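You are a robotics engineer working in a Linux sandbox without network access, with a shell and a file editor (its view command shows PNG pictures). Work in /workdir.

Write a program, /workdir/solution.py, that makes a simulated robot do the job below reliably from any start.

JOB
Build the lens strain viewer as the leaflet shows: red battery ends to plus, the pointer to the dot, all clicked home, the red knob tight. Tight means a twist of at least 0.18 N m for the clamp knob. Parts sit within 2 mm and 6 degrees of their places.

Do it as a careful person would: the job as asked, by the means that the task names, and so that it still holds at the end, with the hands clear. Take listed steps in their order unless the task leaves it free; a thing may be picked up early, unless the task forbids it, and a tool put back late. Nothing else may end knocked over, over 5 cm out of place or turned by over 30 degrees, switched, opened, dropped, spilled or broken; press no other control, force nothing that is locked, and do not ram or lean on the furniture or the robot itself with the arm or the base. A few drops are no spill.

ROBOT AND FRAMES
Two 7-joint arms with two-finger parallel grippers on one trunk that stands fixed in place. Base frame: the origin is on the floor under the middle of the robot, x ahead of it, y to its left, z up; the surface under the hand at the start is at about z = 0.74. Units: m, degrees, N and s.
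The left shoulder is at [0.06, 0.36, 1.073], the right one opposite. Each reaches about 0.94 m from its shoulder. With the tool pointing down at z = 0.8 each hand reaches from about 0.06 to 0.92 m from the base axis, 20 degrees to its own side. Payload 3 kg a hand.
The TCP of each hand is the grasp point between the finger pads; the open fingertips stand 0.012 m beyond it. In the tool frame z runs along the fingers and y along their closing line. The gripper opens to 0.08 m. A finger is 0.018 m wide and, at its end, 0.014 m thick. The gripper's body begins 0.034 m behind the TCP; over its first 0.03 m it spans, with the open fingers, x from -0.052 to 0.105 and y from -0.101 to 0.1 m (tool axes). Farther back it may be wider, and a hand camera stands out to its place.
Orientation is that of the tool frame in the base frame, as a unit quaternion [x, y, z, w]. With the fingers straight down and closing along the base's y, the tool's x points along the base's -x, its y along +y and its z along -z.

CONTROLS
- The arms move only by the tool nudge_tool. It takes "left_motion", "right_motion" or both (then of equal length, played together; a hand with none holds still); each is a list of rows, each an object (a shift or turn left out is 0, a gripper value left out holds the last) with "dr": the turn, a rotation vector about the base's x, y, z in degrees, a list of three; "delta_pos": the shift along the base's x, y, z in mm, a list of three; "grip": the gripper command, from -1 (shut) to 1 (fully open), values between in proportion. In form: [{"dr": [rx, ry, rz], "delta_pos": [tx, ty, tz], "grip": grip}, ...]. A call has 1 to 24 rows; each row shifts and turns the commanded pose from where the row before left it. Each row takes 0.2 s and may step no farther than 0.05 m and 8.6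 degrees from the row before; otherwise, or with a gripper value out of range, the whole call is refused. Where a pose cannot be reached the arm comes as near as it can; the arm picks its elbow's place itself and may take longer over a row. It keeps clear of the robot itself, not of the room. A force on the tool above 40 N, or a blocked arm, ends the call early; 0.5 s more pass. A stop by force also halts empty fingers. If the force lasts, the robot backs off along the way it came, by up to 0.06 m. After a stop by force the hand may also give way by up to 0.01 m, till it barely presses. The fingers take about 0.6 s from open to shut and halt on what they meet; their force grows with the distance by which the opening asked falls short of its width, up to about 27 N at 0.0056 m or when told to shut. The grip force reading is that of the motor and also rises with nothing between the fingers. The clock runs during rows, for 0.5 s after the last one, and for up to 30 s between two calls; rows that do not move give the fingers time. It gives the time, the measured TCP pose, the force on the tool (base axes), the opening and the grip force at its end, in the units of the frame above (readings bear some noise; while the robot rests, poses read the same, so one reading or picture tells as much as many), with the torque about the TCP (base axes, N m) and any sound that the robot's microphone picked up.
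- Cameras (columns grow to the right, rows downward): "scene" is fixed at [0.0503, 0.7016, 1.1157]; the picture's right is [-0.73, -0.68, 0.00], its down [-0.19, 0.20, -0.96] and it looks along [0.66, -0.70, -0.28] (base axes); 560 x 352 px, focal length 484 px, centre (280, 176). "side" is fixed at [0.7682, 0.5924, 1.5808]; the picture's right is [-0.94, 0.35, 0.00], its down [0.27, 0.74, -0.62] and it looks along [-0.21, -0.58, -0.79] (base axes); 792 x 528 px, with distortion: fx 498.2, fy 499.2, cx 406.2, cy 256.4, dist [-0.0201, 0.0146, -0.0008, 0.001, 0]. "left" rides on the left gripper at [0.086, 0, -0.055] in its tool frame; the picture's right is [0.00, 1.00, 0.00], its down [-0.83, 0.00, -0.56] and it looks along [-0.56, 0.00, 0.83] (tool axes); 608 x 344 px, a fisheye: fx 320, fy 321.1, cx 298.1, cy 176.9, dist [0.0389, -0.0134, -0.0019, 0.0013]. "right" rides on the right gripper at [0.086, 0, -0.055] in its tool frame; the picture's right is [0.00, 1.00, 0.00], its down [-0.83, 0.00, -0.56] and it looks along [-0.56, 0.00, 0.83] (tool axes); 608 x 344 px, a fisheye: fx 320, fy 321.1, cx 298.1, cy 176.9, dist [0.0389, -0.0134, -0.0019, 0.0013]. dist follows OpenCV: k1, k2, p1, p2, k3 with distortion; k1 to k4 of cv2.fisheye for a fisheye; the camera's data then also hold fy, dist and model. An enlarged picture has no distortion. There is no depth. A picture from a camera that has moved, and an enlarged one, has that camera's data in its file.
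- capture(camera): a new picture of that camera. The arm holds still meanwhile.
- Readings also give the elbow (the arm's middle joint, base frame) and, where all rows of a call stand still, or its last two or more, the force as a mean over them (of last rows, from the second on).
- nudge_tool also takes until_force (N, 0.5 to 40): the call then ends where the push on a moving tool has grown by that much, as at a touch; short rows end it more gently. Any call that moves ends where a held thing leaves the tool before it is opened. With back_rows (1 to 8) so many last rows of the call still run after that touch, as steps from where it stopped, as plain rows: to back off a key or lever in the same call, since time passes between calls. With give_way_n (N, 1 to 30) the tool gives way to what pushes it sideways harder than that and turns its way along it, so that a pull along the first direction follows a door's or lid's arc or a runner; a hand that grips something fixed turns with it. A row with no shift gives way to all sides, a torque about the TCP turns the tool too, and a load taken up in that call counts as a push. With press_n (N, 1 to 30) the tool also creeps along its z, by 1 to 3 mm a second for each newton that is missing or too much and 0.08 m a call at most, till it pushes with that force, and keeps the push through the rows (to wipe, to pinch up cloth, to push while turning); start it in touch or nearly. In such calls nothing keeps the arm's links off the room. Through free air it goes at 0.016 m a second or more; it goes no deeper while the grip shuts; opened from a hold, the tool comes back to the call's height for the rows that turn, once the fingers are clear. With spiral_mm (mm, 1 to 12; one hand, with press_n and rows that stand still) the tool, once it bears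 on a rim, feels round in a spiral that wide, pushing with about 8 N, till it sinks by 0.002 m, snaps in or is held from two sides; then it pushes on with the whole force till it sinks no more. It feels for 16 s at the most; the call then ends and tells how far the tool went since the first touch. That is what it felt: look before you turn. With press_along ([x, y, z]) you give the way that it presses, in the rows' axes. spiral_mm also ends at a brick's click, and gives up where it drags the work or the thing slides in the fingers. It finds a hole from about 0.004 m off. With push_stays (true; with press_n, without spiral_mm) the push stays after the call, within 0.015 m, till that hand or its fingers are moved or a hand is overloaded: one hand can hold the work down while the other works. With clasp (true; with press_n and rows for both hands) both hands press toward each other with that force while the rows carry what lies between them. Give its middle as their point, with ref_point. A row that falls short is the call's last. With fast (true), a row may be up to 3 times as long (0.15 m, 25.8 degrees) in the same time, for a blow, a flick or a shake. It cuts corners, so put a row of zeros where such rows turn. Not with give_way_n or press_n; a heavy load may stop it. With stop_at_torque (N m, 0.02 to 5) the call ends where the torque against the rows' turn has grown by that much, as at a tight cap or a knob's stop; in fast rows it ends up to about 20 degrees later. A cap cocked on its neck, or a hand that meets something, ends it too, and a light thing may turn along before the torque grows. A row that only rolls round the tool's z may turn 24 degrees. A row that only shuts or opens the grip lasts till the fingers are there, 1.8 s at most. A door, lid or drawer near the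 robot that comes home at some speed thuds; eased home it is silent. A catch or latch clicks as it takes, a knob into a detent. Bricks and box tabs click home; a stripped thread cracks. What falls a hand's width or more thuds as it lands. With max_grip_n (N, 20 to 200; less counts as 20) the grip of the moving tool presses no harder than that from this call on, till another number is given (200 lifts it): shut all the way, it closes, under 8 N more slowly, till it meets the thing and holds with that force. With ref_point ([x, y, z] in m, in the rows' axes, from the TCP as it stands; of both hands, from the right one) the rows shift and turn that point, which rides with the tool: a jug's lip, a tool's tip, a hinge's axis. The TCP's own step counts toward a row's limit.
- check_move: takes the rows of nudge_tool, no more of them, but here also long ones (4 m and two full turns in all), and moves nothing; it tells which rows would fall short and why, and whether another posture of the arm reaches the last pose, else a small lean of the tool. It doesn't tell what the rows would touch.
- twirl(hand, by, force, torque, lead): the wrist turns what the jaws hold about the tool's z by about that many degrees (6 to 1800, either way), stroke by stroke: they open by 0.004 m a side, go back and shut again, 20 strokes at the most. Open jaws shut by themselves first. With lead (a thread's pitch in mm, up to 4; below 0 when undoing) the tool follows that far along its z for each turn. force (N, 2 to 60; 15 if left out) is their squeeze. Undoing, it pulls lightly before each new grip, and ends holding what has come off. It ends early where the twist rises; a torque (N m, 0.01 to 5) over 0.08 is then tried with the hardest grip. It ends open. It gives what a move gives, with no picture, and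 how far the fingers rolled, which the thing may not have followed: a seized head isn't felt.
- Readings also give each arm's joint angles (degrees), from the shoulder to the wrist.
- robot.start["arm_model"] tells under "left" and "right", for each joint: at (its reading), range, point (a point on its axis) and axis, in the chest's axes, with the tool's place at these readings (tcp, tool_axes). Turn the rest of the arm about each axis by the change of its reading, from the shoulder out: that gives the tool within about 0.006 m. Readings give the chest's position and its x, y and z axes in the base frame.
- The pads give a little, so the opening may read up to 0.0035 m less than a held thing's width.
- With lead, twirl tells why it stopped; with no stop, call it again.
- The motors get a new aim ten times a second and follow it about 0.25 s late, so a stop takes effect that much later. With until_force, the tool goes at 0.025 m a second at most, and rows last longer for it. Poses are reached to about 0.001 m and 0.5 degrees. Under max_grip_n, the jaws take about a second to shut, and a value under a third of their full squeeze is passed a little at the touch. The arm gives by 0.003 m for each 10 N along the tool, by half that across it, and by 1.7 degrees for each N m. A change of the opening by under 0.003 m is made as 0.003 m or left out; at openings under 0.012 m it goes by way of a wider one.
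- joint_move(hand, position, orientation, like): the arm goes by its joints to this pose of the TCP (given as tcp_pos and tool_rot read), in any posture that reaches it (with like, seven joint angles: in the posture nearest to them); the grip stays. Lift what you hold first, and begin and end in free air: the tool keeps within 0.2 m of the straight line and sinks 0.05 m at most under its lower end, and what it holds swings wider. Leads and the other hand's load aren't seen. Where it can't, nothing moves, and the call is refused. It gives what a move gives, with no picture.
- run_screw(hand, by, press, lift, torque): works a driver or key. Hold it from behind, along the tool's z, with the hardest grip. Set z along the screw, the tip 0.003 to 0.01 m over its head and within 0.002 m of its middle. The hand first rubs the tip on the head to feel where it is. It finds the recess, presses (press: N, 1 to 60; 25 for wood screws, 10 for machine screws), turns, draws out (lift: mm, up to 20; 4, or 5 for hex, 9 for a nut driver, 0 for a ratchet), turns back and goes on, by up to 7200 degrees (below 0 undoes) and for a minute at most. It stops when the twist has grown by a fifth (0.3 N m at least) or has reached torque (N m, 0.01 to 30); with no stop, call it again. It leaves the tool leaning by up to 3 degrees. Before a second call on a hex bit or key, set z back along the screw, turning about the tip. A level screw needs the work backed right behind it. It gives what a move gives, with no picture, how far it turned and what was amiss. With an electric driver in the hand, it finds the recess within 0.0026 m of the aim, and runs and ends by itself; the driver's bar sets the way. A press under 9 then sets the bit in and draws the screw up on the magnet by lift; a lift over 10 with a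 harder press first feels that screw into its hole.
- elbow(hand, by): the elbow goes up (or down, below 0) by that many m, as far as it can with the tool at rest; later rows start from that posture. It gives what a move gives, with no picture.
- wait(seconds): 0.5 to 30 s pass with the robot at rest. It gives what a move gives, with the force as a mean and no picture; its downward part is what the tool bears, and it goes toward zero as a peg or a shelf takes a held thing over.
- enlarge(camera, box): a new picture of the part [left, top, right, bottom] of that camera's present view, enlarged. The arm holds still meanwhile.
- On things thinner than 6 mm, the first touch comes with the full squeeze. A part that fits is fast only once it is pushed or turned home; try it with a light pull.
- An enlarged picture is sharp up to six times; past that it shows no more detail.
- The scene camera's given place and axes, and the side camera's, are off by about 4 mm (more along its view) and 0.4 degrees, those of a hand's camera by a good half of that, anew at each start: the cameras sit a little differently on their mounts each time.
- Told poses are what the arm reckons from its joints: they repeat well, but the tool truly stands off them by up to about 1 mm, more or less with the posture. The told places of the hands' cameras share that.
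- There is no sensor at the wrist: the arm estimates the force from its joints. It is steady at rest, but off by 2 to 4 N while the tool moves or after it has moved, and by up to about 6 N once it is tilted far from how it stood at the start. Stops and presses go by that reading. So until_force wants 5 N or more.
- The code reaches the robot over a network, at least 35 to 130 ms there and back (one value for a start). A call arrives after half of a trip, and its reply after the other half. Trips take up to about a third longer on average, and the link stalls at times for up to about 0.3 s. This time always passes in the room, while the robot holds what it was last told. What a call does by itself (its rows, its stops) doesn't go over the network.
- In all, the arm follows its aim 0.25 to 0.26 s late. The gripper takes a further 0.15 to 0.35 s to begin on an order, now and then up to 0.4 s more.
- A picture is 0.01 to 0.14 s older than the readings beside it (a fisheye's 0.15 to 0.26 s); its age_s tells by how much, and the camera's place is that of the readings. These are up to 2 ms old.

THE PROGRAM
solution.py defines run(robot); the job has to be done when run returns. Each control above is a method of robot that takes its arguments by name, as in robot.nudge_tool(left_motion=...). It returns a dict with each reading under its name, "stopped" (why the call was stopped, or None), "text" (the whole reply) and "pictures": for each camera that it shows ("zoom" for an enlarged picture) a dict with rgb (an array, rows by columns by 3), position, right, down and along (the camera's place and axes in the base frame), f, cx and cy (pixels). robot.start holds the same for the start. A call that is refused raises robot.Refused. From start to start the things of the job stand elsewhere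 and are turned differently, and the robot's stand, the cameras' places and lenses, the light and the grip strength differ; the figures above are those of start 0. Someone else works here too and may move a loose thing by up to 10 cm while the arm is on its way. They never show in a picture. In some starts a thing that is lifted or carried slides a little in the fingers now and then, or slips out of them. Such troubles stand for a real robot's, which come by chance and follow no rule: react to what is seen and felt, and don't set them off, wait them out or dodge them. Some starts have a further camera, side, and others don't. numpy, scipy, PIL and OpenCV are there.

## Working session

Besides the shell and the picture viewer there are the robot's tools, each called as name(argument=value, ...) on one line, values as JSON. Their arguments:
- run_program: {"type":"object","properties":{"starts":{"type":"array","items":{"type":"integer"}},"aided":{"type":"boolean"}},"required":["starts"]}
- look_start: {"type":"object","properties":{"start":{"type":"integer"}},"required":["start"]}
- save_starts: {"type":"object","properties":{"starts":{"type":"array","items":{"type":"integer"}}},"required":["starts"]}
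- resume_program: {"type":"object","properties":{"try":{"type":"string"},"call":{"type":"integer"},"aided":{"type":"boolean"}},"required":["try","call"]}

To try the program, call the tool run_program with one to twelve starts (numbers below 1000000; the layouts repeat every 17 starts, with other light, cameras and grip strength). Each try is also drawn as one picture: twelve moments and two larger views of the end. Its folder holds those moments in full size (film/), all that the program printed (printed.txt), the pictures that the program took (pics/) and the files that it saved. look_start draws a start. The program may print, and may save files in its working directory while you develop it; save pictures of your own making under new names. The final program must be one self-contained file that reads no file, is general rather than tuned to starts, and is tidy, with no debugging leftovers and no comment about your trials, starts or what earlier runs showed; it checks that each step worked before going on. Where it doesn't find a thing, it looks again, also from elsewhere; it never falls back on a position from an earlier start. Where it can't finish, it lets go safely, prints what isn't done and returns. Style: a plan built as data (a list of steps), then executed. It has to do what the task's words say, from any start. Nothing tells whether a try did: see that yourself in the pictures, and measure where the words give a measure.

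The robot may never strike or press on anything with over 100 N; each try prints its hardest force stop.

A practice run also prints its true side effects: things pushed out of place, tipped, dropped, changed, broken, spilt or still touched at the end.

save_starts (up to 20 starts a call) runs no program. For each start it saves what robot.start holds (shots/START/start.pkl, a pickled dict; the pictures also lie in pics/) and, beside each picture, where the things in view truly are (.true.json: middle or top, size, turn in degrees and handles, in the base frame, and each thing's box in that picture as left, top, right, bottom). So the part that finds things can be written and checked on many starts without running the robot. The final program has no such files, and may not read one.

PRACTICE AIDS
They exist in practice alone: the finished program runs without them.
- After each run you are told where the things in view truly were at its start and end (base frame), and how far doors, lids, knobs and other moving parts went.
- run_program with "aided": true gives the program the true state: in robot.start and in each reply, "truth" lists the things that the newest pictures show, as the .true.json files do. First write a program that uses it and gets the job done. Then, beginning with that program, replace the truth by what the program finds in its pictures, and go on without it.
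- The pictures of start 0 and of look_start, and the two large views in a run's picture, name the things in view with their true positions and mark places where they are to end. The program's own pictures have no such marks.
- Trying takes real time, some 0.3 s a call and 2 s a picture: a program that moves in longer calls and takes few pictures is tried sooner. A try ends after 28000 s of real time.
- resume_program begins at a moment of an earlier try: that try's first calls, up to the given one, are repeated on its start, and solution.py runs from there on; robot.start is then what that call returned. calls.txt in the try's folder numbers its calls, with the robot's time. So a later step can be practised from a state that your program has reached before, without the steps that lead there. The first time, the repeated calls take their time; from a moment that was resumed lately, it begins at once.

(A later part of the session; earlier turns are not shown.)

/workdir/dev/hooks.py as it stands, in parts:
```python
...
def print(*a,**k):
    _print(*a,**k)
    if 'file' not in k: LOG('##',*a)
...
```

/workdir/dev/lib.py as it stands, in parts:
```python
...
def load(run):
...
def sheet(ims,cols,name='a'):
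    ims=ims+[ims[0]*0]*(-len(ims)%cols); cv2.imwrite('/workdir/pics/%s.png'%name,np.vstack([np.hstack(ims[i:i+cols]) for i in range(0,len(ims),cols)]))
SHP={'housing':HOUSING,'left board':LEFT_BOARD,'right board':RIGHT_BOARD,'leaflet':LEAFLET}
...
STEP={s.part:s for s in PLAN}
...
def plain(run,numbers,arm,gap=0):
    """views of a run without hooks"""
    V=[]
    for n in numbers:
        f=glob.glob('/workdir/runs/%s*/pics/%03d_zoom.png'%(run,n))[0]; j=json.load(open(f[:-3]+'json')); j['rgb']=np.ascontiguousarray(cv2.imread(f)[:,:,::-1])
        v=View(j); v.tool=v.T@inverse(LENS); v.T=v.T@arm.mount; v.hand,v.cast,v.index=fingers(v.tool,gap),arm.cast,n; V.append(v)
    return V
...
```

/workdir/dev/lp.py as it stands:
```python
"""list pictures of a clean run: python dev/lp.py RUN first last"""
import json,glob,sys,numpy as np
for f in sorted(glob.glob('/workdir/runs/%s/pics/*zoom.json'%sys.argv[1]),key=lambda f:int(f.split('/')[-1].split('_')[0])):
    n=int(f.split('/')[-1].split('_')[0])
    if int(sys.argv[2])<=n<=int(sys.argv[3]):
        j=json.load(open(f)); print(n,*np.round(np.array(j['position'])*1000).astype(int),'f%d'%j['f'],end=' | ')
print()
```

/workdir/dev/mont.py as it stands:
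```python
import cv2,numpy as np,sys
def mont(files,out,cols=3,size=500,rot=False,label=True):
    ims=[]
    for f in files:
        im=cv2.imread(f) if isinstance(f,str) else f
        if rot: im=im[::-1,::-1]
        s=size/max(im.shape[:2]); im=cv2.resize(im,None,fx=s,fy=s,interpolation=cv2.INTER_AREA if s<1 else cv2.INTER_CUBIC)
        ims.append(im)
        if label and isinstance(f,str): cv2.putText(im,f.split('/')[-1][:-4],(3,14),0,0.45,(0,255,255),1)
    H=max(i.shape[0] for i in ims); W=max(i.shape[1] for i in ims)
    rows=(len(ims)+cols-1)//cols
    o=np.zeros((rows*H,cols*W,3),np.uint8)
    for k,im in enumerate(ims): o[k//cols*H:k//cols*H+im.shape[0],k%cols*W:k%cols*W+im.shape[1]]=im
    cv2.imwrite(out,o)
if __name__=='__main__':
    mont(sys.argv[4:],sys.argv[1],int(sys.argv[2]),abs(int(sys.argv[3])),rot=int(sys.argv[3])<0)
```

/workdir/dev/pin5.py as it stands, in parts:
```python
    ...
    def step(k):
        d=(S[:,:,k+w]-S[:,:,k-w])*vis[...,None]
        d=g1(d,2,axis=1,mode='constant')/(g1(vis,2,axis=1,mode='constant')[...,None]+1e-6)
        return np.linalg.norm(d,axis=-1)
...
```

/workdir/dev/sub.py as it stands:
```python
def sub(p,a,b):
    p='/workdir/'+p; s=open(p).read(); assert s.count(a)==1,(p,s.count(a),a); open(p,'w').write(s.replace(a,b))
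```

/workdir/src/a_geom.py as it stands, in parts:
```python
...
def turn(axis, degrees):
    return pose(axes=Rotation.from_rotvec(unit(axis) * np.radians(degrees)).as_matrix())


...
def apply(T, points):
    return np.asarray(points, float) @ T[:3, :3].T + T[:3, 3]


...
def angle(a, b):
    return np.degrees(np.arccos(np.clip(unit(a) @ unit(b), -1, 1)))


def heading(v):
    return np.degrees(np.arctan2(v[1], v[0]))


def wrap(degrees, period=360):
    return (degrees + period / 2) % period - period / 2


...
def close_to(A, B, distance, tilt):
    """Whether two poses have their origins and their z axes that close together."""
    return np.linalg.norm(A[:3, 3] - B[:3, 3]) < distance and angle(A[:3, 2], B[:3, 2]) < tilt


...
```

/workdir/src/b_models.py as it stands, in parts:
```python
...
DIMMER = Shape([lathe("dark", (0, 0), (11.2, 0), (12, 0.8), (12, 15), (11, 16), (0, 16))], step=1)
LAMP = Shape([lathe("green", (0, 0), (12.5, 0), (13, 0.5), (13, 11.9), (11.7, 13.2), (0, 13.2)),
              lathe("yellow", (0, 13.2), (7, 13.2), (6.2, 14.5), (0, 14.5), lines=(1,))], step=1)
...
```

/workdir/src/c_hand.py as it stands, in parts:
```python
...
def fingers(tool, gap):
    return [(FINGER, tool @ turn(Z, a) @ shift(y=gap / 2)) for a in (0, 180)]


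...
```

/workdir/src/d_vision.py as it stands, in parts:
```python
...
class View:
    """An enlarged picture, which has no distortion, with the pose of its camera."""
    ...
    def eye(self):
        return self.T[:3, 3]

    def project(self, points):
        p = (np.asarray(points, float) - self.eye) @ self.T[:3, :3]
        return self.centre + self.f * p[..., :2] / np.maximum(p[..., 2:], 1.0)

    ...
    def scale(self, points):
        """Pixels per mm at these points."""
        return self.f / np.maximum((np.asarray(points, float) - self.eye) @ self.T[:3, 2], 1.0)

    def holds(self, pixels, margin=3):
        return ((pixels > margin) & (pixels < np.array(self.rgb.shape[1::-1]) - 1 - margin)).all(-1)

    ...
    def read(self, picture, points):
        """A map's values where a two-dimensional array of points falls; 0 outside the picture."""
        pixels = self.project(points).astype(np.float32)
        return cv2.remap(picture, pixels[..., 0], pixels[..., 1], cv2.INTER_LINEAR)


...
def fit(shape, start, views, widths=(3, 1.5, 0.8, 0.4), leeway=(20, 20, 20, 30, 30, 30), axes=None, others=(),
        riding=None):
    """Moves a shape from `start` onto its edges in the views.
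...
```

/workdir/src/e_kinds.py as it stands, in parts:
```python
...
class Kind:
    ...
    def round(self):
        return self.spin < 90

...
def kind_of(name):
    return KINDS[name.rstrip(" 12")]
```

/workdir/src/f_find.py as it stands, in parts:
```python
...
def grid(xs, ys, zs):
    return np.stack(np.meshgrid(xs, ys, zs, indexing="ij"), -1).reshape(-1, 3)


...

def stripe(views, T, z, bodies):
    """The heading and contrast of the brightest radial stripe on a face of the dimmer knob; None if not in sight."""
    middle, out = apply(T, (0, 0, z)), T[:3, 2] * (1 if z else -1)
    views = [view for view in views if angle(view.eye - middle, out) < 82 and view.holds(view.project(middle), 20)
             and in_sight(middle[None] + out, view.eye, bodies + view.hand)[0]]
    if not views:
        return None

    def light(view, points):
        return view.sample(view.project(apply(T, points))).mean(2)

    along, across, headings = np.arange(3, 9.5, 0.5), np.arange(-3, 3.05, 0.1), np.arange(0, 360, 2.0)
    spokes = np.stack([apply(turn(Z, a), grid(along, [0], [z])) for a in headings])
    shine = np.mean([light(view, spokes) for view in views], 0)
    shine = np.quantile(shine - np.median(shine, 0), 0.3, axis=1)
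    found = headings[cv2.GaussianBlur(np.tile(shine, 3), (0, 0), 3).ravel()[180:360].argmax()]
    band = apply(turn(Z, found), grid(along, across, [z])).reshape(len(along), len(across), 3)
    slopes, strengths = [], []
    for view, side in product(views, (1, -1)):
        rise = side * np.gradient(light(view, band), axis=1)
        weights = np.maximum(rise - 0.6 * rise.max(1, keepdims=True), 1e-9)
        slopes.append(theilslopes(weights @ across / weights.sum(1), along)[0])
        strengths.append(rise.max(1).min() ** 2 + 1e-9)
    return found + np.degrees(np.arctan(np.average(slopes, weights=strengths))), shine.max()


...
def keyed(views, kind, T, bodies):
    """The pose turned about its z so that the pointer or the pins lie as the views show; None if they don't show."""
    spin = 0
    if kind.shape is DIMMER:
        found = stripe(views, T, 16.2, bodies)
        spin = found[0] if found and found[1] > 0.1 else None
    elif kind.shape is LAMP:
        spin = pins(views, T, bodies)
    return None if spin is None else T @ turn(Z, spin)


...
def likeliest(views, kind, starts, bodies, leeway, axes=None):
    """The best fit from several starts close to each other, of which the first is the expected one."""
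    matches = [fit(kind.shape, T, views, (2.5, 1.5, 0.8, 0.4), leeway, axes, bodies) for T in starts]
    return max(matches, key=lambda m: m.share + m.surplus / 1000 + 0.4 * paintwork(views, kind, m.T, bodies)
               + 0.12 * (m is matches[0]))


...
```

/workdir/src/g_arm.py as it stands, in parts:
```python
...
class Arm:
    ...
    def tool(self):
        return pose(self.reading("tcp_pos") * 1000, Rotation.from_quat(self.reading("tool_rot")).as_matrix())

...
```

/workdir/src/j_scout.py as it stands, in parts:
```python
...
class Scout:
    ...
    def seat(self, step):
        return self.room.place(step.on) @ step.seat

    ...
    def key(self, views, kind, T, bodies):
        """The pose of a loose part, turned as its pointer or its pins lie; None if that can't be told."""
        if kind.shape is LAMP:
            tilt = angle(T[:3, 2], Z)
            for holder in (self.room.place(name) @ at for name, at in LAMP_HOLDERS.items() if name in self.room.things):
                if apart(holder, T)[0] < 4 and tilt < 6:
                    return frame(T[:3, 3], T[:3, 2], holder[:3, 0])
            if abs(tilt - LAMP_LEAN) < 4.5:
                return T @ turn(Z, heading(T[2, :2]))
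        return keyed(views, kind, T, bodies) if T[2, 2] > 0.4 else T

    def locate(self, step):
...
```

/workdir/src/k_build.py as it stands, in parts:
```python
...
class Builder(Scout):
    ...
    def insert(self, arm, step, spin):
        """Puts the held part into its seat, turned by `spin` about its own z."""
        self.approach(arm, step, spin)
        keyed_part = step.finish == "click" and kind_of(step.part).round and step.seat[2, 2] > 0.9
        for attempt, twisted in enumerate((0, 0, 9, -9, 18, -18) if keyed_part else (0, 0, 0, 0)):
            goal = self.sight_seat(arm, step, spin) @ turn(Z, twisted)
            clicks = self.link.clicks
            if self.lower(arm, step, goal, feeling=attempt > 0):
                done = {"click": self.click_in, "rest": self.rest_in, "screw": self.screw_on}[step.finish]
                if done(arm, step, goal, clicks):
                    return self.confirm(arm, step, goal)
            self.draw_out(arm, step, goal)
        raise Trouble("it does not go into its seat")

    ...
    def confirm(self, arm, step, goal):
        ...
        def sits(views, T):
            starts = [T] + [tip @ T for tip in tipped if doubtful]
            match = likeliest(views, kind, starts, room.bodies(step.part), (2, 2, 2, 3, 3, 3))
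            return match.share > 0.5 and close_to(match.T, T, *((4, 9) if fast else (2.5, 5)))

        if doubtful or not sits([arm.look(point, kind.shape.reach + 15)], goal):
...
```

run_program(starts=[251,252,253,254,255,256])

```text
start 251: the program ran to its end; ended at 1081 s after 613 calls; force stops 0; side effects: none; picture: runs/061_start251/film.png
truly, at the start (base frame, m): diffuser cup middle [0.409, -0.288, 0.766], turned -69.0 degrees; teal filter ring middle [0.519, -0.318, 0.758], turned 79.0 degrees; filter arm middle [0.513, 0.372, 0.771], turned -96.0 degrees; yellow filter ring middle [0.451, -0.194, 0.761], turned 26.0 degrees; eyepiece middle [0.571, -0.149, 0.76], turned -90.0 degrees; battery middle [0.557, 0.23, 0.747], turned 86.0 degrees; battery middle [0.443, 0.247, 0.759], turned 34.0 degrees; battery cover middle [0.317, 0.282, 0.761], turned -28.0 degrees; lamp module middle [0.345, -0.16, 0.764], turned -80.0 degrees; square column middle [0.494, 0.252, 0.821], turned -96.0 degrees; clamp knob middle [0.432, -0.107, 0.759], turned 40.0 degrees; dimmer knob middle [0.404, -0.35, 0.76], turned 177.0 degrees; right strain viewer parts board middle [0.444, -0.229, 0.75], turned -80.0 degrees; strain viewer leaflet middle [0.719, -0.006, 0.873], turned -94.0 degrees; left strain viewer parts board middle [0.434, 0.339, 0.755], turned -96.0 degrees; viewer housing middle [0.479, 0.055, 0.764], turned -90.0 degrees
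truly, at the end (base frame, m): diffuser cup middle [0.509, 0.055, 0.792], turned -69.0 degrees; teal filter ring middle [0.51, 0.055, 0.804], turned 81.0 degrees; filter arm middle [0.51, 0.082, 0.87], turned -90.0 degrees; yellow filter ring middle [0.51, 0.056, 0.87], turned 25.0 degrees; eyepiece middle [0.509, 0.056, 0.886], turned -55.0 degrees; battery middle [0.441, 0.084, 0.766], turned -90.0 degrees; battery middle [0.441, 0.027, 0.766], turned -90.0 degrees; battery cover middle [0.441, 0.055, 0.783], turned -90.0 degrees; lamp module middle [0.509, 0.055, 0.79], turned -90.0 degrees; square column middle [0.51, 0.123, 0.829], turned -90.0 degrees; clamp knob middle [0.51, 0.123, 0.89], turned 30.0 degrees; dimmer knob middle [0.511, -0.011, 0.786], turned -90.0 degrees
battery 1: built in
battery 2: built in
cover: built in
dimmer knob: built in
lamp: built in
diffuser cup: built in
teal ring: built in
column: built in
filter arm: built in
clamp knob: built in
yellow ring: built in
eyepiece: built in

start 252: the program ran to its end; ended at 1322 s after 789 calls; force stops 0; side effects: none; picture: runs/061_start252/film.png
truly, at the start (base frame, m): diffuser cup middle [0.561, -0.241, 0.766], turned -11.0 degrees; teal filter ring middle [0.476, -0.447, 0.758], turned 124.0 degrees; filter arm middle [0.604, 0.316, 0.771], turned -84.0 degrees; yellow filter ring middle [0.549, -0.327, 0.761], turned -50.0 degrees; eyepiece middle [0.561, -0.465, 0.76], turned 66.0 degrees; battery middle [0.469, 0.17, 0.759], turned 161.0 degrees; battery middle [0.654, 0.156, 0.759], turned -174.0 degrees; battery cover middle [0.493, 0.313, 0.761], turned -49.0 degrees; lamp module middle [0.427, -0.221, 0.763], turned 146.0 degrees; square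 column middle [0.612, 0.194, 0.821], turned -84.0 degrees; clamp knob middle [0.676, -0.198, 0.754], turned -86.0 degrees; dimmer knob middle [0.683, -0.278, 0.752], turned -84.0 degrees; left strain viewer parts board middle [0.534, 0.266, 0.755], turned -84.0 degrees; right strain viewer parts board middle [0.547, -0.327, 0.75], turned -85.0 degrees; strain viewer leaflet middle [0.803, -0.011, 0.873], turned -91.0 degrees; viewer housing middle [0.579, -0.045, 0.764], turned -90.0 degrees
truly, at the end (base frame, m): diffuser cup middle [0.61, -0.044, 0.792], turned -13.0 degrees; teal filter ring middle [0.609, -0.044, 0.804], turned 123.0 degrees; filter arm middle [0.609, -0.017, 0.87], turned -90.0 degrees; yellow filter ring middle [0.61, -0.044, 0.87], turned -93.0 degrees; eyepiece middle [0.61, -0.045, 0.886], turned 13.0 degrees; battery middle [0.541, -0.073, 0.766], turned -90.0 degrees; battery middle [0.541, -0.016, 0.766], turned -90.0 degrees; battery cover middle [0.541, -0.044, 0.783], turned -90.0 degrees; lamp module middle [0.609, -0.045, 0.791], turned 90.0 degrees; square column middle [0.609, 0.024, 0.829], turned 0.0 degrees; clamp knob middle [0.609, 0.024, 0.89], turned -6.0 degrees; dimmer knob middle [0.611, -0.11, 0.786], turned -90.0 degrees
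battery 1: built in
battery 2: built in
cover: built in
dimmer knob: built in
lamp: built in
diffuser cup: built in
teal ring: built in
column: built in
filter arm: built in
clamp knob: built in
yellow ring: the right arm was stopped: stopped (right hand): the held thing left the tool; the commanded pose is now the measured one
yellow ring: built in
eyepiece: built in

start 253: the program ran to its end; ended at 1023 s after 599 calls; force stops 0; side effects: none; picture: runs/061_start253/film.png
truly, at the start (base frame, m): diffuser cup middle [0.489, -0.202, 0.766], turned 102.0 degrees; teal filter ring middle [0.467, -0.317, 0.756], turned -93.0 degrees; filter arm middle [0.655, 0.381, 0.771], turned -88.0 degrees; yellow filter ring middle [0.71, -0.093, 0.757], turned -88.0 degrees; eyepiece middle [0.669, -0.274, 0.766], turned -44.0 degrees; battery middle [0.704, 0.276, 0.759], turned 171.0 degrees; battery middle [0.493, 0.228, 0.759], turned -28.0 degrees; battery cover middle [0.559, 0.413, 0.761], turned -111.0 degrees; lamp module middle [0.713, -0.196, 0.763], turned 19.0 degrees; square column middle [0.654, 0.259, 0.821], turned -88.0 degrees; clamp knob middle [0.634, -0.108, 0.759], turned -72.0 degrees; dimmer knob middle [0.735, -0.285, 0.753], turned 45.0 degrees; left strain viewer parts board middle [0.581, 0.336, 0.755], turned -88.0 degrees; right strain viewer parts board middle [0.599, -0.225, 0.75], turned -90.0 degrees; viewer housing middle [0.629, 0.055, 0.764], turned -90.0 degrees; strain viewer leaflet middle [0.929, -0.044, 0.873], turned -92.0 degrees
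truly, at the end (base frame, m): diffuser cup middle [0.659, 0.056, 0.792], turned 102.0 degrees; teal filter ring middle [0.659, 0.056, 0.804], turned -49.0 degrees; filter arm middle [0.659, 0.082, 0.87], turned -90.0 degrees; yellow filter ring middle [0.659, 0.056, 0.87], turned -121.0 degrees; eyepiece middle [0.659, 0.056, 0.886], turned -42.0 degrees; battery middle [0.59, 0.026, 0.767], turned -90.0 degrees; battery middle [0.59, 0.084, 0.766], turned -90.0 degrees; battery cover middle [0.59, 0.055, 0.783], turned -90.0 degrees; lamp module middle [0.658, 0.055, 0.79], turned 90.0 degrees; square column middle [0.658, 0.123, 0.829], turned -90.0 degrees; clamp knob middle [0.658, 0.123, 0.89], turned -79.0 degrees; dimmer knob middle [0.661, -0.011, 0.786], turned -96.0 degrees
battery 1: built in
battery 2: built in
cover: built in
dimmer knob: built in
lamp: built in
diffuser cup: built in
teal ring: built in
column: built in
filter arm: the left arm was stopped: stopped in row 3 (left hand): the held thing left the tool; the commanded pose is now the measured one
filter arm: built in
clamp knob: built in
yellow ring: built in
eyepiece: built in

start 254: the program ran to its end; ended at 1087 s after 642 calls; force stops 0; side effects: none; picture: runs/061_start254/film.png
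truly, at the start (base frame, m): diffuser cup middle [0.685, -0.373, 0.766], turned 72.0 degrees; teal filter ring middle [0.542, -0.147, 0.758], turned -68.0 degrees; filter arm middle [0.648, 0.316, 0.771], turned -92.0 degrees; yellow filter ring middle [0.543, -0.289, 0.761], turned 55.0 degrees; eyepiece middle [0.608, -0.382, 0.766], turned -123.0 degrees; battery middle [0.548, 0.188, 0.759], turned -11.0 degrees; battery middle [0.467, 0.23, 0.759], turned 159.0 degrees; battery cover middle [0.566, 0.368, 0.761], turned 89.0 degrees; lamp module middle [0.754, -0.27, 0.753], turned -52.0 degrees; square column middle [0.639, 0.194, 0.821], turned -92.0 degrees; clamp knob middle [0.465, -0.206, 0.753], turned 127.0 degrees; dimmer knob middle [0.462, -0.273, 0.753], turned -158.0 degrees; left strain viewer parts board middle [0.572, 0.276, 0.755], turned -92.0 degrees; right strain viewer parts board middle [0.599, -0.275, 0.75], turned -90.0 degrees; viewer housing middle [0.629, 0.005, 0.764], turned -90.0 degrees
truly, at the end (base frame, m): diffuser cup middle [0.658, 0.006, 0.792], turned 72.0 degrees; teal filter ring middle [0.658, 0.006, 0.804], turned -114.0 degrees; filter arm middle [0.659, 0.033, 0.87], turned -90.0 degrees; yellow filter ring middle [0.659, 0.006, 0.87], turned 55.0 degrees; eyepiece middle [0.659, 0.006, 0.886], turned -122.0 degrees; battery middle [0.59, -0.023, 0.767], turned -90.0 degrees; battery middle [0.59, 0.035, 0.766], turned -90.0 degrees; battery cover middle [0.59, 0.006, 0.783], turned 90.0 degrees; lamp module middle [0.658, 0.006, 0.79], turned 90.0 degrees; square column middle [0.658, 0.074, 0.829], turned -90.0 degrees; clamp knob middle [0.658, 0.074, 0.89], turned 6.0 degrees; dimmer knob middle [0.66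, -0.06, 0.786], turned -90.0 degrees
battery 1: built in
battery 2: built in
cover: built in
dimmer knob: built in
lamp: built in
diffuser cup: built in
teal ring: built in
column: built in
filter arm: built in
clamp knob: built in
yellow ring: built in
eyepiece: built in

start 255: the program ran to its end; ended at 1123 s after 623 calls; force stops 0; side effects: none; picture: runs/061_start255/film.png
truly, at the start (base frame, m): diffuser cup middle [0.573, -0.337, 0.766], turned 91.0 degrees; teal filter ring middle [0.618, -0.41, 0.757], turned 25.0 degrees; filter arm middle [0.724, 0.327, 0.771], turned -90.0 degrees; yellow filter ring middle [0.768, -0.153, 0.757], turned -171.0 degrees; eyepiece middle [0.738, -0.425, 0.762], turned 6.0 degrees; battery middle [0.496, 0.246, 0.747], turned -68.0 degrees; battery middle [0.527, 0.183, 0.759], turned -126.0 degrees; battery cover middle [0.625, 0.266, 0.761], turned 72.0 degrees; lamp module middle [0.814, -0.254, 0.751], turned -55.0 degrees; square column middle [0.719, 0.205, 0.821], turned -90.0 degrees; clamp knob middle [0.673, -0.139, 0.75], turned 157.0 degrees; dimmer knob middle [0.643, -0.341, 0.76], turned -157.0 degrees; right strain viewer parts board middle [0.645, -0.278, 0.75], turned -85.0 degrees; left strain viewer parts board middle [0.649, 0.285, 0.755], turned -90.0 degrees; viewer housing middle [0.679, 0.005, 0.764], turned -90.0 degrees
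truly, at the end (base frame, m): diffuser cup middle [0.709, 0.007, 0.792], turned 92.0 degrees; teal filter ring middle [0.71, 0.008, 0.804], turned -21.0 degrees; filter arm middle [0.709, 0.034, 0.87], turned -89.0 degrees; yellow filter ring middle [0.71, 0.007, 0.87], turned -143.0 degrees; eyepiece middle [0.71, 0.007, 0.886], turned -157.0 degrees; battery middle [0.641, -0.022, 0.766], turned -90.0 degrees; battery middle [0.641, 0.035, 0.766], turned -89.0 degrees; battery cover middle [0.641, 0.007, 0.783], turned 90.0 degrees; lamp module middle [0.709, 0.007, 0.79], turned -90.0 degrees; square column middle [0.709, 0.075, 0.829], turned 1.0 degrees; clamp knob middle [0.709, 0.075, 0.89], turned 110.0 degrees; dimmer knob middle [0.712, -0.059, 0.786], turned -90.0 degrees
battery 1: built in
battery 2: built in
cover: built in
dimmer knob: built in
lamp: built in
diffuser cup: built in
teal ring: built in
column: built in
filter arm: built in
clamp knob: built in
yellow ring: built in
eyepiece: built in

start 256: the program ran to its end; ended at 1495 s after 808 calls; force stops 0; side effects: none; picture: runs/061_start256/film.png
truly, at the start (base frame, m): diffuser cup middle [0.459, -0.328, 0.761], turned -111.0 degrees; teal filter ring middle [0.566, -0.407, 0.756], turned -48.0 degrees; filter arm middle [0.674, 0.327, 0.771], turned -90.0 degrees; yellow filter ring middle [0.476, -0.198, 0.761], turned 21.0 degrees; eyepiece middle [0.672, -0.314, 0.766], turned 33.0 degrees; battery middle [0.661, 0.478, 0.747], turned -167.0 degrees; battery middle [0.612, 0.119, 0.747], turned -52.0 degrees; battery cover middle [0.468, 0.42, 0.757], turned -167.0 degrees; lamp module middle [0.663, -0.472, 0.751], turned -85.0 degrees; square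 column middle [0.669, 0.205, 0.821], turned -90.0 degrees; clamp knob middle [0.599, -0.171, 0.759], turned -160.0 degrees; dimmer knob middle [0.542, -0.212, 0.76], turned 66.0 degrees; left strain viewer parts board middle [0.599, 0.285, 0.755], turned -90.0 degrees; viewer housing middle [0.629, 0.005, 0.764], turned -90.0 degrees; right strain viewer parts board middle [0.599, -0.275, 0.75], turned -90.0 degrees; strain viewer leaflet middle [0.902, -0.014, 0.873], turned -102.0 degrees
truly, at the end (base frame, m): diffuser cup middle [0.659, 0.006, 0.792], turned -66.0 degrees; teal filter ring middle [0.659, 0.006, 0.804], turned -95.0 degrees; filter arm middle [0.659, 0.033, 0.87], turned -90.0 degrees; yellow filter ring middle [0.66, 0.006, 0.87], turned 22.0 degrees; eyepiece middle [0.66, 0.006, 0.886], turned 30.0 degrees; battery middle [0.591, 0.034, 0.767], turned -90.0 degrees; battery middle [0.591, -0.023, 0.766], turned -90.0 degrees; battery cover middle [0.591, 0.006, 0.783], turned 90.0 degrees; lamp module middle [0.659, 0.006, 0.79], turned 90.0 degrees; square column middle [0.659, 0.074, 0.829], turned 0.0 degrees; clamp knob middle [0.659, 0.074, 0.89], turned -157.0 degrees; dimmer knob middle [0.661, -0.06, 0.786], turned -90.0 degrees
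battery 1: built in
battery 2: built in
cover: built in
dimmer knob: built in
lamp: built in
diffuser cup: built in
teal ring: built in
column: built in
filter arm: built in
clamp knob: built in
yellow ring: built in
eyepiece: built in
```

```bash
cd /workdir; python dev/lp.py 061_start253 200 700 | fold -w 220; cd dev; cat > dm1.py <<'E'
from lib import *
run=sys.argv[1]; c=np.array(list(map(float,sys.argv[2].split(','))))
ims=[]
for f in sorted(glob.glob('/workdir/runs/%s/pics/*zoom.json'%run),key=lambda f:int(f.split('/')[-1].split('_')[0])):
    j=json.load(open(f)); n=int(f.split('/')[-1].split('_')[0])
    if n<int(sys.argv[3]): continue
    j['rgb']=np.ascontiguousarray(cv2.imread(f[:-4]+'png')[:,:,::-1]); v=View(j)
    if not v.holds(v.project(c),30) or v.scale(c)<1.3 or (c-v.eye)@v.T[:3,2]<0: continue
    t=np.arange(-26,26,.25); P=grid(-t,-t,[0]).reshape(len(t),len(t),3)+c
    im=np.ascontiguousarray(v.read(v.rgb,P)[:,:,::-1]); im=(255*(im/255.)**(1/1.3)).astype(np.uint8)
    cv2.line(im,(len(t)//2+40,0),(len(t)//2+40,len(t)),(0,255,255),1)
    cv2.putText(im,str(n),(3,16),0,.6,(0,0,255),2); ims.append(im)
sheet(ims,7,'a')
E
python dm1.py 061_start253 661,-11,794 230
```

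```text
203 590 169 863 f915 | 207 440 456 946 f739 | 210 656 494 946 f740 | 215 589 492 866 f497 | 226 591 139 912 f327 | 229 591 140 863 f404 | 230 591 140 863 f382 | 247 592 139 883 f457 | 255 642 -283 890 f1260 | 258 782 -36
4 889 f1253 | 263 677 -260 879 f1557 | 276 730 67 879 f430 | 279 729 67 831 f1203 | 280 729 67 831 f349 | 285 730 67 829 f347 | 288 731 67 831 f1206 | 291 739 59 833 f1207 | 292 739 59 833 f352 | 310 738 58 843 f1165 | 3
15 833 -296 822 f1237 | 320 686 -349 822 f1239 | 324 634 -224 869 f1447 | 337 659 -29 923 f346 | 341 660 -30 875 f1167 | 342 660 -30 875 f373 | 360 660 -31 888 f1240 | 364 540 -290 917 f1025 | 367 386 -288 888 f1023 | 37
1 429 -262 870 f979 | 381 599 -5 923 f330 | 384 599 -5 884 f783 | 385 599 -5 884 f411 | 391 599 -5 885 f835 | 395 450 -418 908 f1005 | 398 565 -282 908 f1008 | 404 368 -317 832 f892 | 413 603 0 943 f369 | 416 603 0 895 f
757 | 417 603 0 895 f381 | 425 604 0 905 f816 | 431 524 259 1011 f724 | 434 720 371 1011 f724 | 438 651 344 960 f577 | 452 660 208 1006 f616 | 455 659 209 957 f470 | 456 659 209 957 f654 | 476 660 208 960 f528 | 481 561 
459 950 f783 | 484 769 423 949 f782 | 488 651 508 877 f676 | 499 673 527 1050 f510 | 502 520 310 1016 f511 | 505 707 330 1051 f512 | 508 676 258 950 f781 | 511 540 419 950 f783 | 515 660 333 876 f461 | 524 659 38 1018 f5
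22 | 527 659 38 982 f333 | 528 659 38 982 f470 | 539 659 36 964 f407 | 545 545 -139 897 f1215 | 548 706 -168 898 f1218 | 553 574 -168 862 f1403 | 564 598 63 1028 f539 | 567 599 63 980 f1129 | 568 599 63 980 f393 | 577 58
5 79 985 f1199 | 581 608 -92 909 f1017 | 585 761 -180 908 f1016 | 589 700 -136 897 f1022 | 597 599 -5 1004 f506 | 600 599 -5 956 f785 | 601 599 -5 956 f390 | 611 600 -4 968 f853 | 615 591 -338 917 f1014 | 618 766 -307 91
7 f1014 | 622 608 -333 878 f1017 | 636 599 -5 1024 f547 | 639 600 -4 976 f804 | 640 600 -4 976 f407 | 646 600 -4 989 f879 | 
```

View /workdir/pics/a.png

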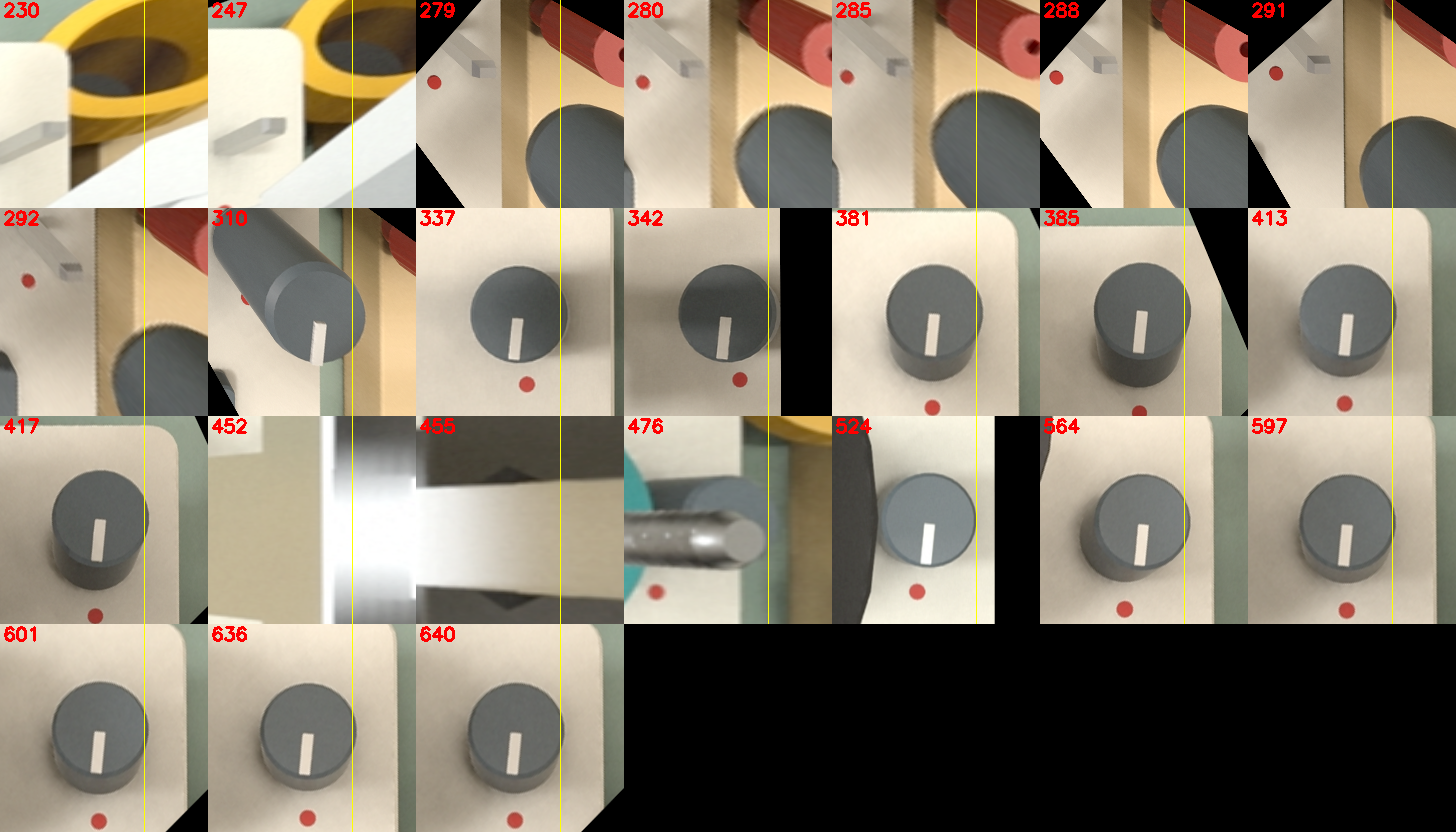

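```bash
cd /workdir && R=runs/061_start253/pics; python dev/mont.py /tmp/m.png 4 350 $R/255_zoom.png $R/258_zoom.png $R/263_zoom.png $R/276_zoom.png $R/279_zoom.png $R/288_zoom.png $R/291_zoom.png $R/310_zoom.png; grep -h -A14 "===== dimmer" runs/03[5679]_*/log.txt runs/04[267]*/log.txt | grep -E "confirmed|lower" | head -0; for d in runs/03[45679]_*/ runs/04[267]_*/; do [ -f $d/log.txt ] && awk '/===== dimmer/{f=1} /===== lamp/{f=0} f' $d/log.txt | grep -E "choose Building|fit sight_load|lower|confirmed" | tail -4 | sed -E 's/^\[[0-9 ]+\] +//; s/ +/ /g' | awk -v d=$d 'BEGIN{printf "%s: ",substr(d,6,12)} /choose/{printf "%s %s ",$9,""} /sight_load/{printf "SL[%s] ",$(NF)} /lower/{printf "%s ",$2} /confirmed/{printf "yaw %s",$NF} END{print ""}'; done
```

```text
034_start71/: 
034_start72/: tilt  True yaw -90
034_start73/: tilt  True yaw -90
034_start74/: tilt  True yaw -89
034_start75/: tilt  True yaw -90
034_start76/: tilt  True yaw -90
035_start68/: tilt  True yaw -90
035_start71/: 
035_start76/: tilt  True yaw -90
035_start77/: tilt  True yaw -90
035_start78/: 
035_start79/: tilt  True yaw -90
035_start80/: tilt  True yaw -90
035_start84/: tilt  True yaw -90
036_start86/: tilt  True yaw -90
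036_start88/: 
036_start90/: tilt  False True yaw -91
036_start95/: tilt  True yaw -90
036_start98/: tilt  True yaw -91
037_start103: tilt  SL[]] True yaw -89
037_start105: tilt  SL[]] True yaw -90
037_start107: tilt  SL[]] True yaw -90
037_start110: tilt  SL[]] True yaw -90
037_start112: tilt  SL[]] True yaw -90
037_start115: tilt  SL[]] True yaw -90
039_start119: tilt  SL[]] True yaw -91
039_start121: tilt  SL[]] True yaw -90
039_start123: tilt  SL[]] True yaw -90
039_start125: tilt  SL[]] True yaw -90
039_start128: tilt  SL[]] True yaw -90
039_start130: tilt  SL[]] True yaw -91
042_start201: tilt  SL[]] True yaw -90
046_start140: tilt  SL[]] True yaw -91
046_start141: tilt  SL[]] True yaw -90
046_start142: tilt  SL[]] True yaw -90
046_start143: tilt  SL[]] True yaw -90
046_start144: tilt  SL[]] True yaw -90
046_start145: tilt  SL[]] True yaw -91
047_start140: tilt  SL[]] True yaw -90
047_start141: tilt  SL[]] True yaw -90
047_start144: tilt  SL[]] True yaw -90
```

View /tmp/m.png

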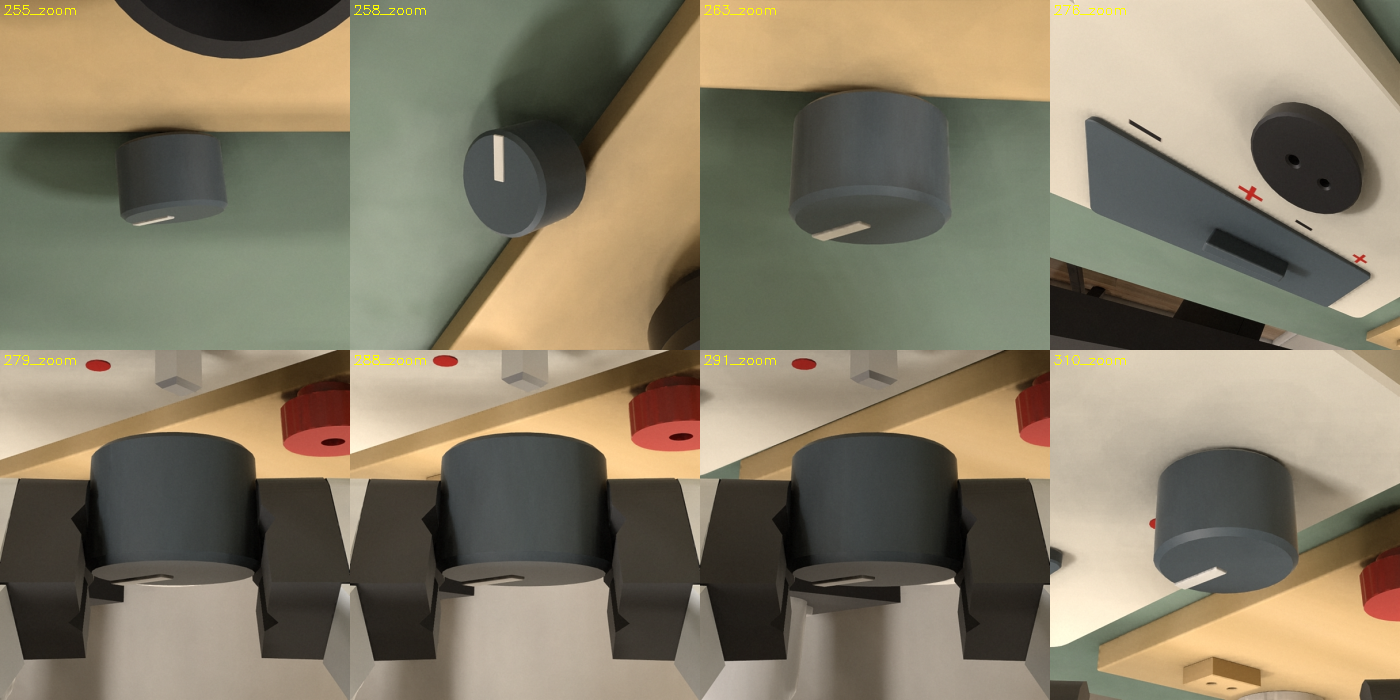

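```bash
cd /workdir/dev && cat > dm2.py <<'E'
from lib import *
import os,re
class A: mount=np.eye(4); cast=None
for v in plain('061_start253',[279,288,291],A()): print(v.index,'hand heading %.1f'%heading(v.tool[:3,1]))
def entries(d):
    E=[]
    with open(d+'/log.pkl','rb') as f:
        while True:
            try: E.append(pickle.load(f))
            except EOFError: break
    pics=sorted(glob.glob(d+'/pics/*_zoom.png'),key=lambda p:int(p.split('/')[-1].split('_')[0]))[-len(E):]
    for e,p in zip(E,pics): e['file']=p
    return E
def mk(w):
    v=View.__new__(View); v.__dict__.update(w); v.rgb=np.ascontiguousarray(cv2.imread(w['file'])[:,:,::-1]); v.blurred={}; v.maps=None; v.hand=fingers(v.tool,v.gap); return v
R=[]
for d in sorted(glob.glob('/workdir/runs/0[345]*')):
    if not os.path.exists(d+'/log.pkl') or int(d.split('/')[-1][:3])<33: continue
    E=entries(d)
    for k,e in enumerate(E[:-1]):
        if not e['tag'].startswith('dimmer') or e['f']<1000: continue
        tr=[t for t in e['truth'] or [] if t['name']=='dimmer knob']
        if not tr or tr[0]['tilt']>100: continue
        who=e['tag'].split(':')[1]; nxt=[n for n in E[k+1:k+5]]
        if who=='sight_load' and nxt[0]['load']: T=e['tool']@nxt[0]['load'][1]
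        elif who in('look_round','pick','confirm'):
            P=[n for n in E[k:k+5] if n['tag'].endswith(':pick')]
            if who=='confirm': T=e['things'].get('dimmer knob')
            else: T=P[0]['things'].get('dimmer knob') if P else None
        else: continue
        if T is None or np.linalg.norm(apply(T,DIMMER.middle)-np.array(tr[0]['centre'])*1000)>4 or tr[0]['tilt']>60: continue
        v=mk(e)
        if who!='sight_load': T=fit(DIMMER,T,[v],(1.5,.8,.4),(1,1,1,1,1,1)).T
        s=stripe([v],T,16.2,[]); ang=angle(v.eye-apply(T,(0,0,16)),T[:3,2])
        if s and s[1]>.1: R.append((who,ang,wrap(heading((T@turn(Z,s[0]))[:3,1])-tr[0]['yaw']),s[1],tr[0]['tilt']))
for who in('look_round','pick','sight_load','confirm'):
    for lo,hi in((0,40),(40,55),(55,62),(62,68),(68,75),(75,83)):
        x=np.array([r[2] for r in R if r[0]==who and lo<=r[1]<hi])
        if len(x): print(who,lo,hi,len(x),'median |err| %.1f'%np.median(np.abs(x)),'worst',np.round(sorted(x,key=abs)[-4:],1))
E
python dm2.py; grep -n -A6 "^def close_to" ../src/*.py; grep -n "heading_known" ../src/*.py
```

```text
279 hand heading -41.7
288 hand heading -41.7
291 hand heading -48.3
look_round 0 40 73 median |err| 0.3 worst [-1.2 -1.2  1.4  1.7]
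look_round 40 55 17 median |err| 0.2 worst [0.4 0.8 0.9 2. ]
pick 0 40 1 median |err| 0.6 worst [-0.6]
pick 40 55 44 median |err| 0.3 worst [ 1.1 -1.2 -1.2  1.5]
sight_load 0 40 1 median |err| 0.1 worst [0.1]
sight_load 55 62 42 median |err| 0.4 worst [ 1.4  1.9 -1.9 -2.1]
confirm 0 40 1 median |err| 0.1 worst [0.1]
confirm 40 55 40 median |err| 0.2 worst [-0.6 -0.7 -0.7 -0.7]
../src/a_geom.py:86:def close_to(A, B, distance, tilt):
../src/a_geom.py-87-    """Whether two poses have their origins and their z axes that close together."""
../src/a_geom.py-88-    return np.linalg.norm(A[:3, 3] - B[:3, 3]) < distance and angle(A[:3, 2], B[:3, 2]) < tilt
../src/a_geom.py-89-
../src/a_geom.py-90-
../src/a_geom.py-91-def blend(A, B, share):
../src/a_geom.py-92-    """The pose that share of the way from A to B."""
../src/j_scout.py:20:        self.last_seen, self.heading_known = {}, False
../src/j_scout.py:198:                self.heading_known = T is not None
../src/j_scout.py:199:                if match.share > (0.75, 0.65, 0.5)[len(views) - 2] and (self.heading_known or len(views) == 4):
../src/k_build.py:90:        if kind.shape is LAMP and not self.heading_known:
```

```bash
cd /workdir && python - <<'E'
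import sys; sys.path.insert(0,'dev')
from sub import sub
sub('src/f_find.py','''def stripe(views, T, z, bodies):
    """The heading and contrast of the brightest radial stripe on a face of the dimmer knob; None if not in sight."""
''','''def stripe(views, T, z, bodies, slant=82):
    """The heading and contrast of the brightest radial stripe on a face of the dimmer knob.

    It is None unless a view shows that face at less than this slant.
    """
''')
sub('src/f_find.py','angle(view.eye - middle, out) < 82 and view.holds(view.project(middle), 20)','angle(view.eye - middle, out) < slant and view.holds(view.project(middle), 20)')
sub('src/f_find.py','found = stripe(views, T, 16.2, bodies)\n','found = stripe(views, T, 16.2, bodies, slant=66)  # a flatter view distorts the heading\n')
sub('src/j_scout.py','        return keyed(views, kind, T, bodies) if T[2, 2] > 0.4 else T\n','        return keyed(views, kind, T, bodies)\n')
sub('src/j_scout.py','''                if match.share > (0.75, 0.65, 0.5)[len(views) - 2] and (self.heading_known or len(views) == 4):
''','''                enough = self.heading_known or match.T[2, 2] < 0.4 or len(views) == 4
                if enough and match.share > (0.75, 0.65, 0.5)[len(views) - 2]:
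''')
sub('src/k_build.py','if kind.shape is LAMP and not self.heading_known:','if not self.heading_known:')
sub('src/k_build.py','''        keyed_part = step.finish == "click" and kind_of(step.part).round and step.seat[2, 2] > 0.9
        for attempt, twisted in enumerate((0, 0, 9, -9, 18, -18) if keyed_part else (0, 0, 0, 0)):
''','''        for attempt, twisted in enumerate((0, 0, 7, -7) if arm.load.shape is LAMP else (0, 0, 0, 0)):
''')
sub('src/k_build.py','''            return match.share > 0.5 and close_to(match.T, T, *((4, 9) if fast else (2.5, 5)))
''','''            pointer = keyed(views, kind, match.T, room.bodies(step.part)) if kind.shape is DIMMER else None
            on_dot = pointer is None or angle(pointer[:3, 0], T[:3, 0]) < 7
            return on_dot and match.share > 0.5 and close_to(match.T, T, *((4, 9) if fast else (2.5, 5)))
''')
E
awk 'length>120' src/*.py; sed -n 178,222p src/j_scout.py; cd dev; cat > dm3.py <<'E'
"""replays dimmer and lamp inspections and the dimmer's confirm views through keyed"""
from lib import *
import os,re
exec(open('dm2.py').read().split("def entries")[1].join(["def entries",""]).split("R=[]")[0])
out={'dimmer knob':[],'lamp':[],'confirm':[]}
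for d in sorted(glob.glob('/workdir/runs/0[345]*')):
    if not os.path.exists(d+'/log.pkl') or int(d.split('/')[-1][:3])<35: continue
    E=entries(d); log=open(d+'/log.txt').read()
    for name,nm in(('dimmer knob','dimmer knob'),('lamp','lamp module')):
        for l in re.findall(r'inspect %s #([\d,]+)'%name,log):
            ks=[int(k) for k in l.split(',')]
            if ks[-1]+1>=len(E) or name not in E[ks[-1]+1]['things']: continue
            things=E[ks[-1]+1]['things']; T=things[name]; tr=[t for k in ks for t in E[k]['truth'] or [] if t['name']==nm]
            if not tr or (name=='lamp' and T[2,2]>.4): continue
            bodies=[(SHP.get(m) or kind_of(m).shape,P) for m,P in things.items() if m!=name]
            K=keyed([mk(E[k]) for k in ks],kind_of(name),T,bodies); e=None if K is None else wrap(heading(K[:3,1])-tr[0]['yaw'])
            out[name].append((tr[0]['tilt'],None if e is None else round(wrap(2*e)/2 if name=='lamp' else e)))
    for e in E:
        if e['tag']=='dimmer knob:confirm':
            v=mk(e); seat=e['things']['housing']@STEP['dimmer knob'].seat; kind=kind_of('dimmer knob')
            bodies=[(SHP.get(m) or kind_of(m).shape,P) for m,P in e['things'].items() if m!='dimmer knob']
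            m=likeliest([v],kind,[seat],bodies,(2,2,2,3,3,3)); K=keyed([v],kind,m.T,bodies)
            out['confirm'].append(None if K is None else round(float(angle(K[:3,0],seat[:3,0])),1))
for k,x in out.items(): print(k,sorted(x,key=lambda r:r[0]) if k!='confirm' else x)
E
python dm3.py
```

```text
        """Fits a loose part from close by; gives the views, or None if it is not where the record has it."""
        room, kind = self.room, kind_of(name)
        point, views, bodies = room.middle(name), [], room.bodies(name)
        upright_lamp = kind.shape is LAMP and room.place(name)[2, 2] > 0.5
        self.last_seen[name] = point
        for arm in self.arms_for(point):
            for view in self.look_round(arm, point, 150 + 1.2 * kind.shape.reach, kind.shape.reach + 25, 4 - len(views),
                                        name, pitches=(-36, -28, -20, -5) if upright_lamp else (0, -14, 16)):
                views.append(view)
                if len(views) < 2:
                    continue
                match = settle(views, kind, [room.place(name)], bodies)
                if match.share < 0.8:
                    rating, other = seek(views, kind, bodies, [point])
                    match = other if rating > LIKELY and other.surplus > match.surplus else match
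                if match.share < 0.4:
                    del room.things[name]
                    return None
                T = self.key(views, kind, match.T, bodies)
                room.things[name] = (kind.shape, match.T if T is None else T)
                self.heading_known = T is not None
                enough = self.heading_known or match.T[2, 2] < 0.4 or len(views) == 4
                if enough and match.share > (0.75, 0.65, 0.5)[len(views) - 2]:
                    return views
        del room.things[name]
        return None

    def key(self, views, kind, T, bodies):
        """The pose of a loose part, turned as its pointer or its pins lie; None if that can't be told."""
        if kind.shape is LAMP:
            tilt = angle(T[:3, 2], Z)
            for holder in (self.room.place(name) @ at for name, at in LAMP_HOLDERS.items() if name in self.room.things):
                if apart(holder, T)[0] < 4 and tilt < 6:
                    return frame(T[:3, 3], T[:3, 2], holder[:3, 0])
            if abs(tilt - LAMP_LEAN) < 4.5:
                return T @ turn(Z, heading(T[2, :2]))
        return keyed(views, kind, T, bodies)

    def locate(self, step):
        """Makes sure of a loose part's pose, with ever wider searches; gives close views of it.

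        A part that has fallen into its own seat may not stand out by its colour, so that place gets a look of its own.
        """
        name, things = step.part, self.room.things
        for search in (lambda: None, lambda: self.look_about(name), self.survey,
dimmer knob [(0, 0), (0, 0), (0, 0), (0, None), (0, None), (0, None), (0, None), (0, None), (0, None), (0, None), (0, 0), (0, 1), (0, 0), (0, 0), (0, 0), (0, 0), (0, 0), (0, 1), (0, 0), (0, 0), (0, 0), (0, 0), (0, 0), (0, 0), (0, 1), (0, 0), (0, 1), (0, 0), (0, 1), (0, 0), (0, 0), (0, 0), (0, 0), (0, 0), (0, 0), (0, -1), (0, 0), (0, 1), (0, 0), (0, 0), (0, 0), (0, 0), (0, 0), (44, 1), (90, -2), (90, -2), (90, 0), (90, 1), (90, 0), (90, 0), (90, None), (90, None), (90, None), (90, None), (90, None), (90, None), (90, None), (90, None), (90, 180), (90, 0), (90, None), (90, None), (90, 0), (90, None), (90, 0), (90, None), (90, None), (90, None), (90, None), (180, None)]
lamp [(32, None), (32, None), (90, None), (90, 0), (90, None), (90, 0), (90, 1), (90, 0), (90, 0), (90, 0), (90, 0), (90, 0), (90, 3), (90, None), (90, 0), (90, 0), (90, 0), (90, 2), (90, 0), (90, 1), (90, 0), (90, -1), (90, 0), (180, 1), (180, 0), (180, 0), (180, 0), (180, 1), (180, 0), (180, -4), (180, 0), (180, 0), (180, -1), (180, 1), (180, 0), (180, 1), (180, -1), (180, -1), (180, -2), (180, 0)]
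confirm [0.4, 0.4, 0.1, 0.1, 0.2, 0.3, 0.2, 0.6, 0.2, 0.5, 0.2, 0.3, 0.3, 0.3, 0.3, 0.2, 0.9, 0.1, 0.2, 0.4, 0.2, 0.2, 0.2, 0.5, 0.1, 0.7, 0.0, 0.4, 1.1, 0.5, 0.1, 0.1, 0.2]
```

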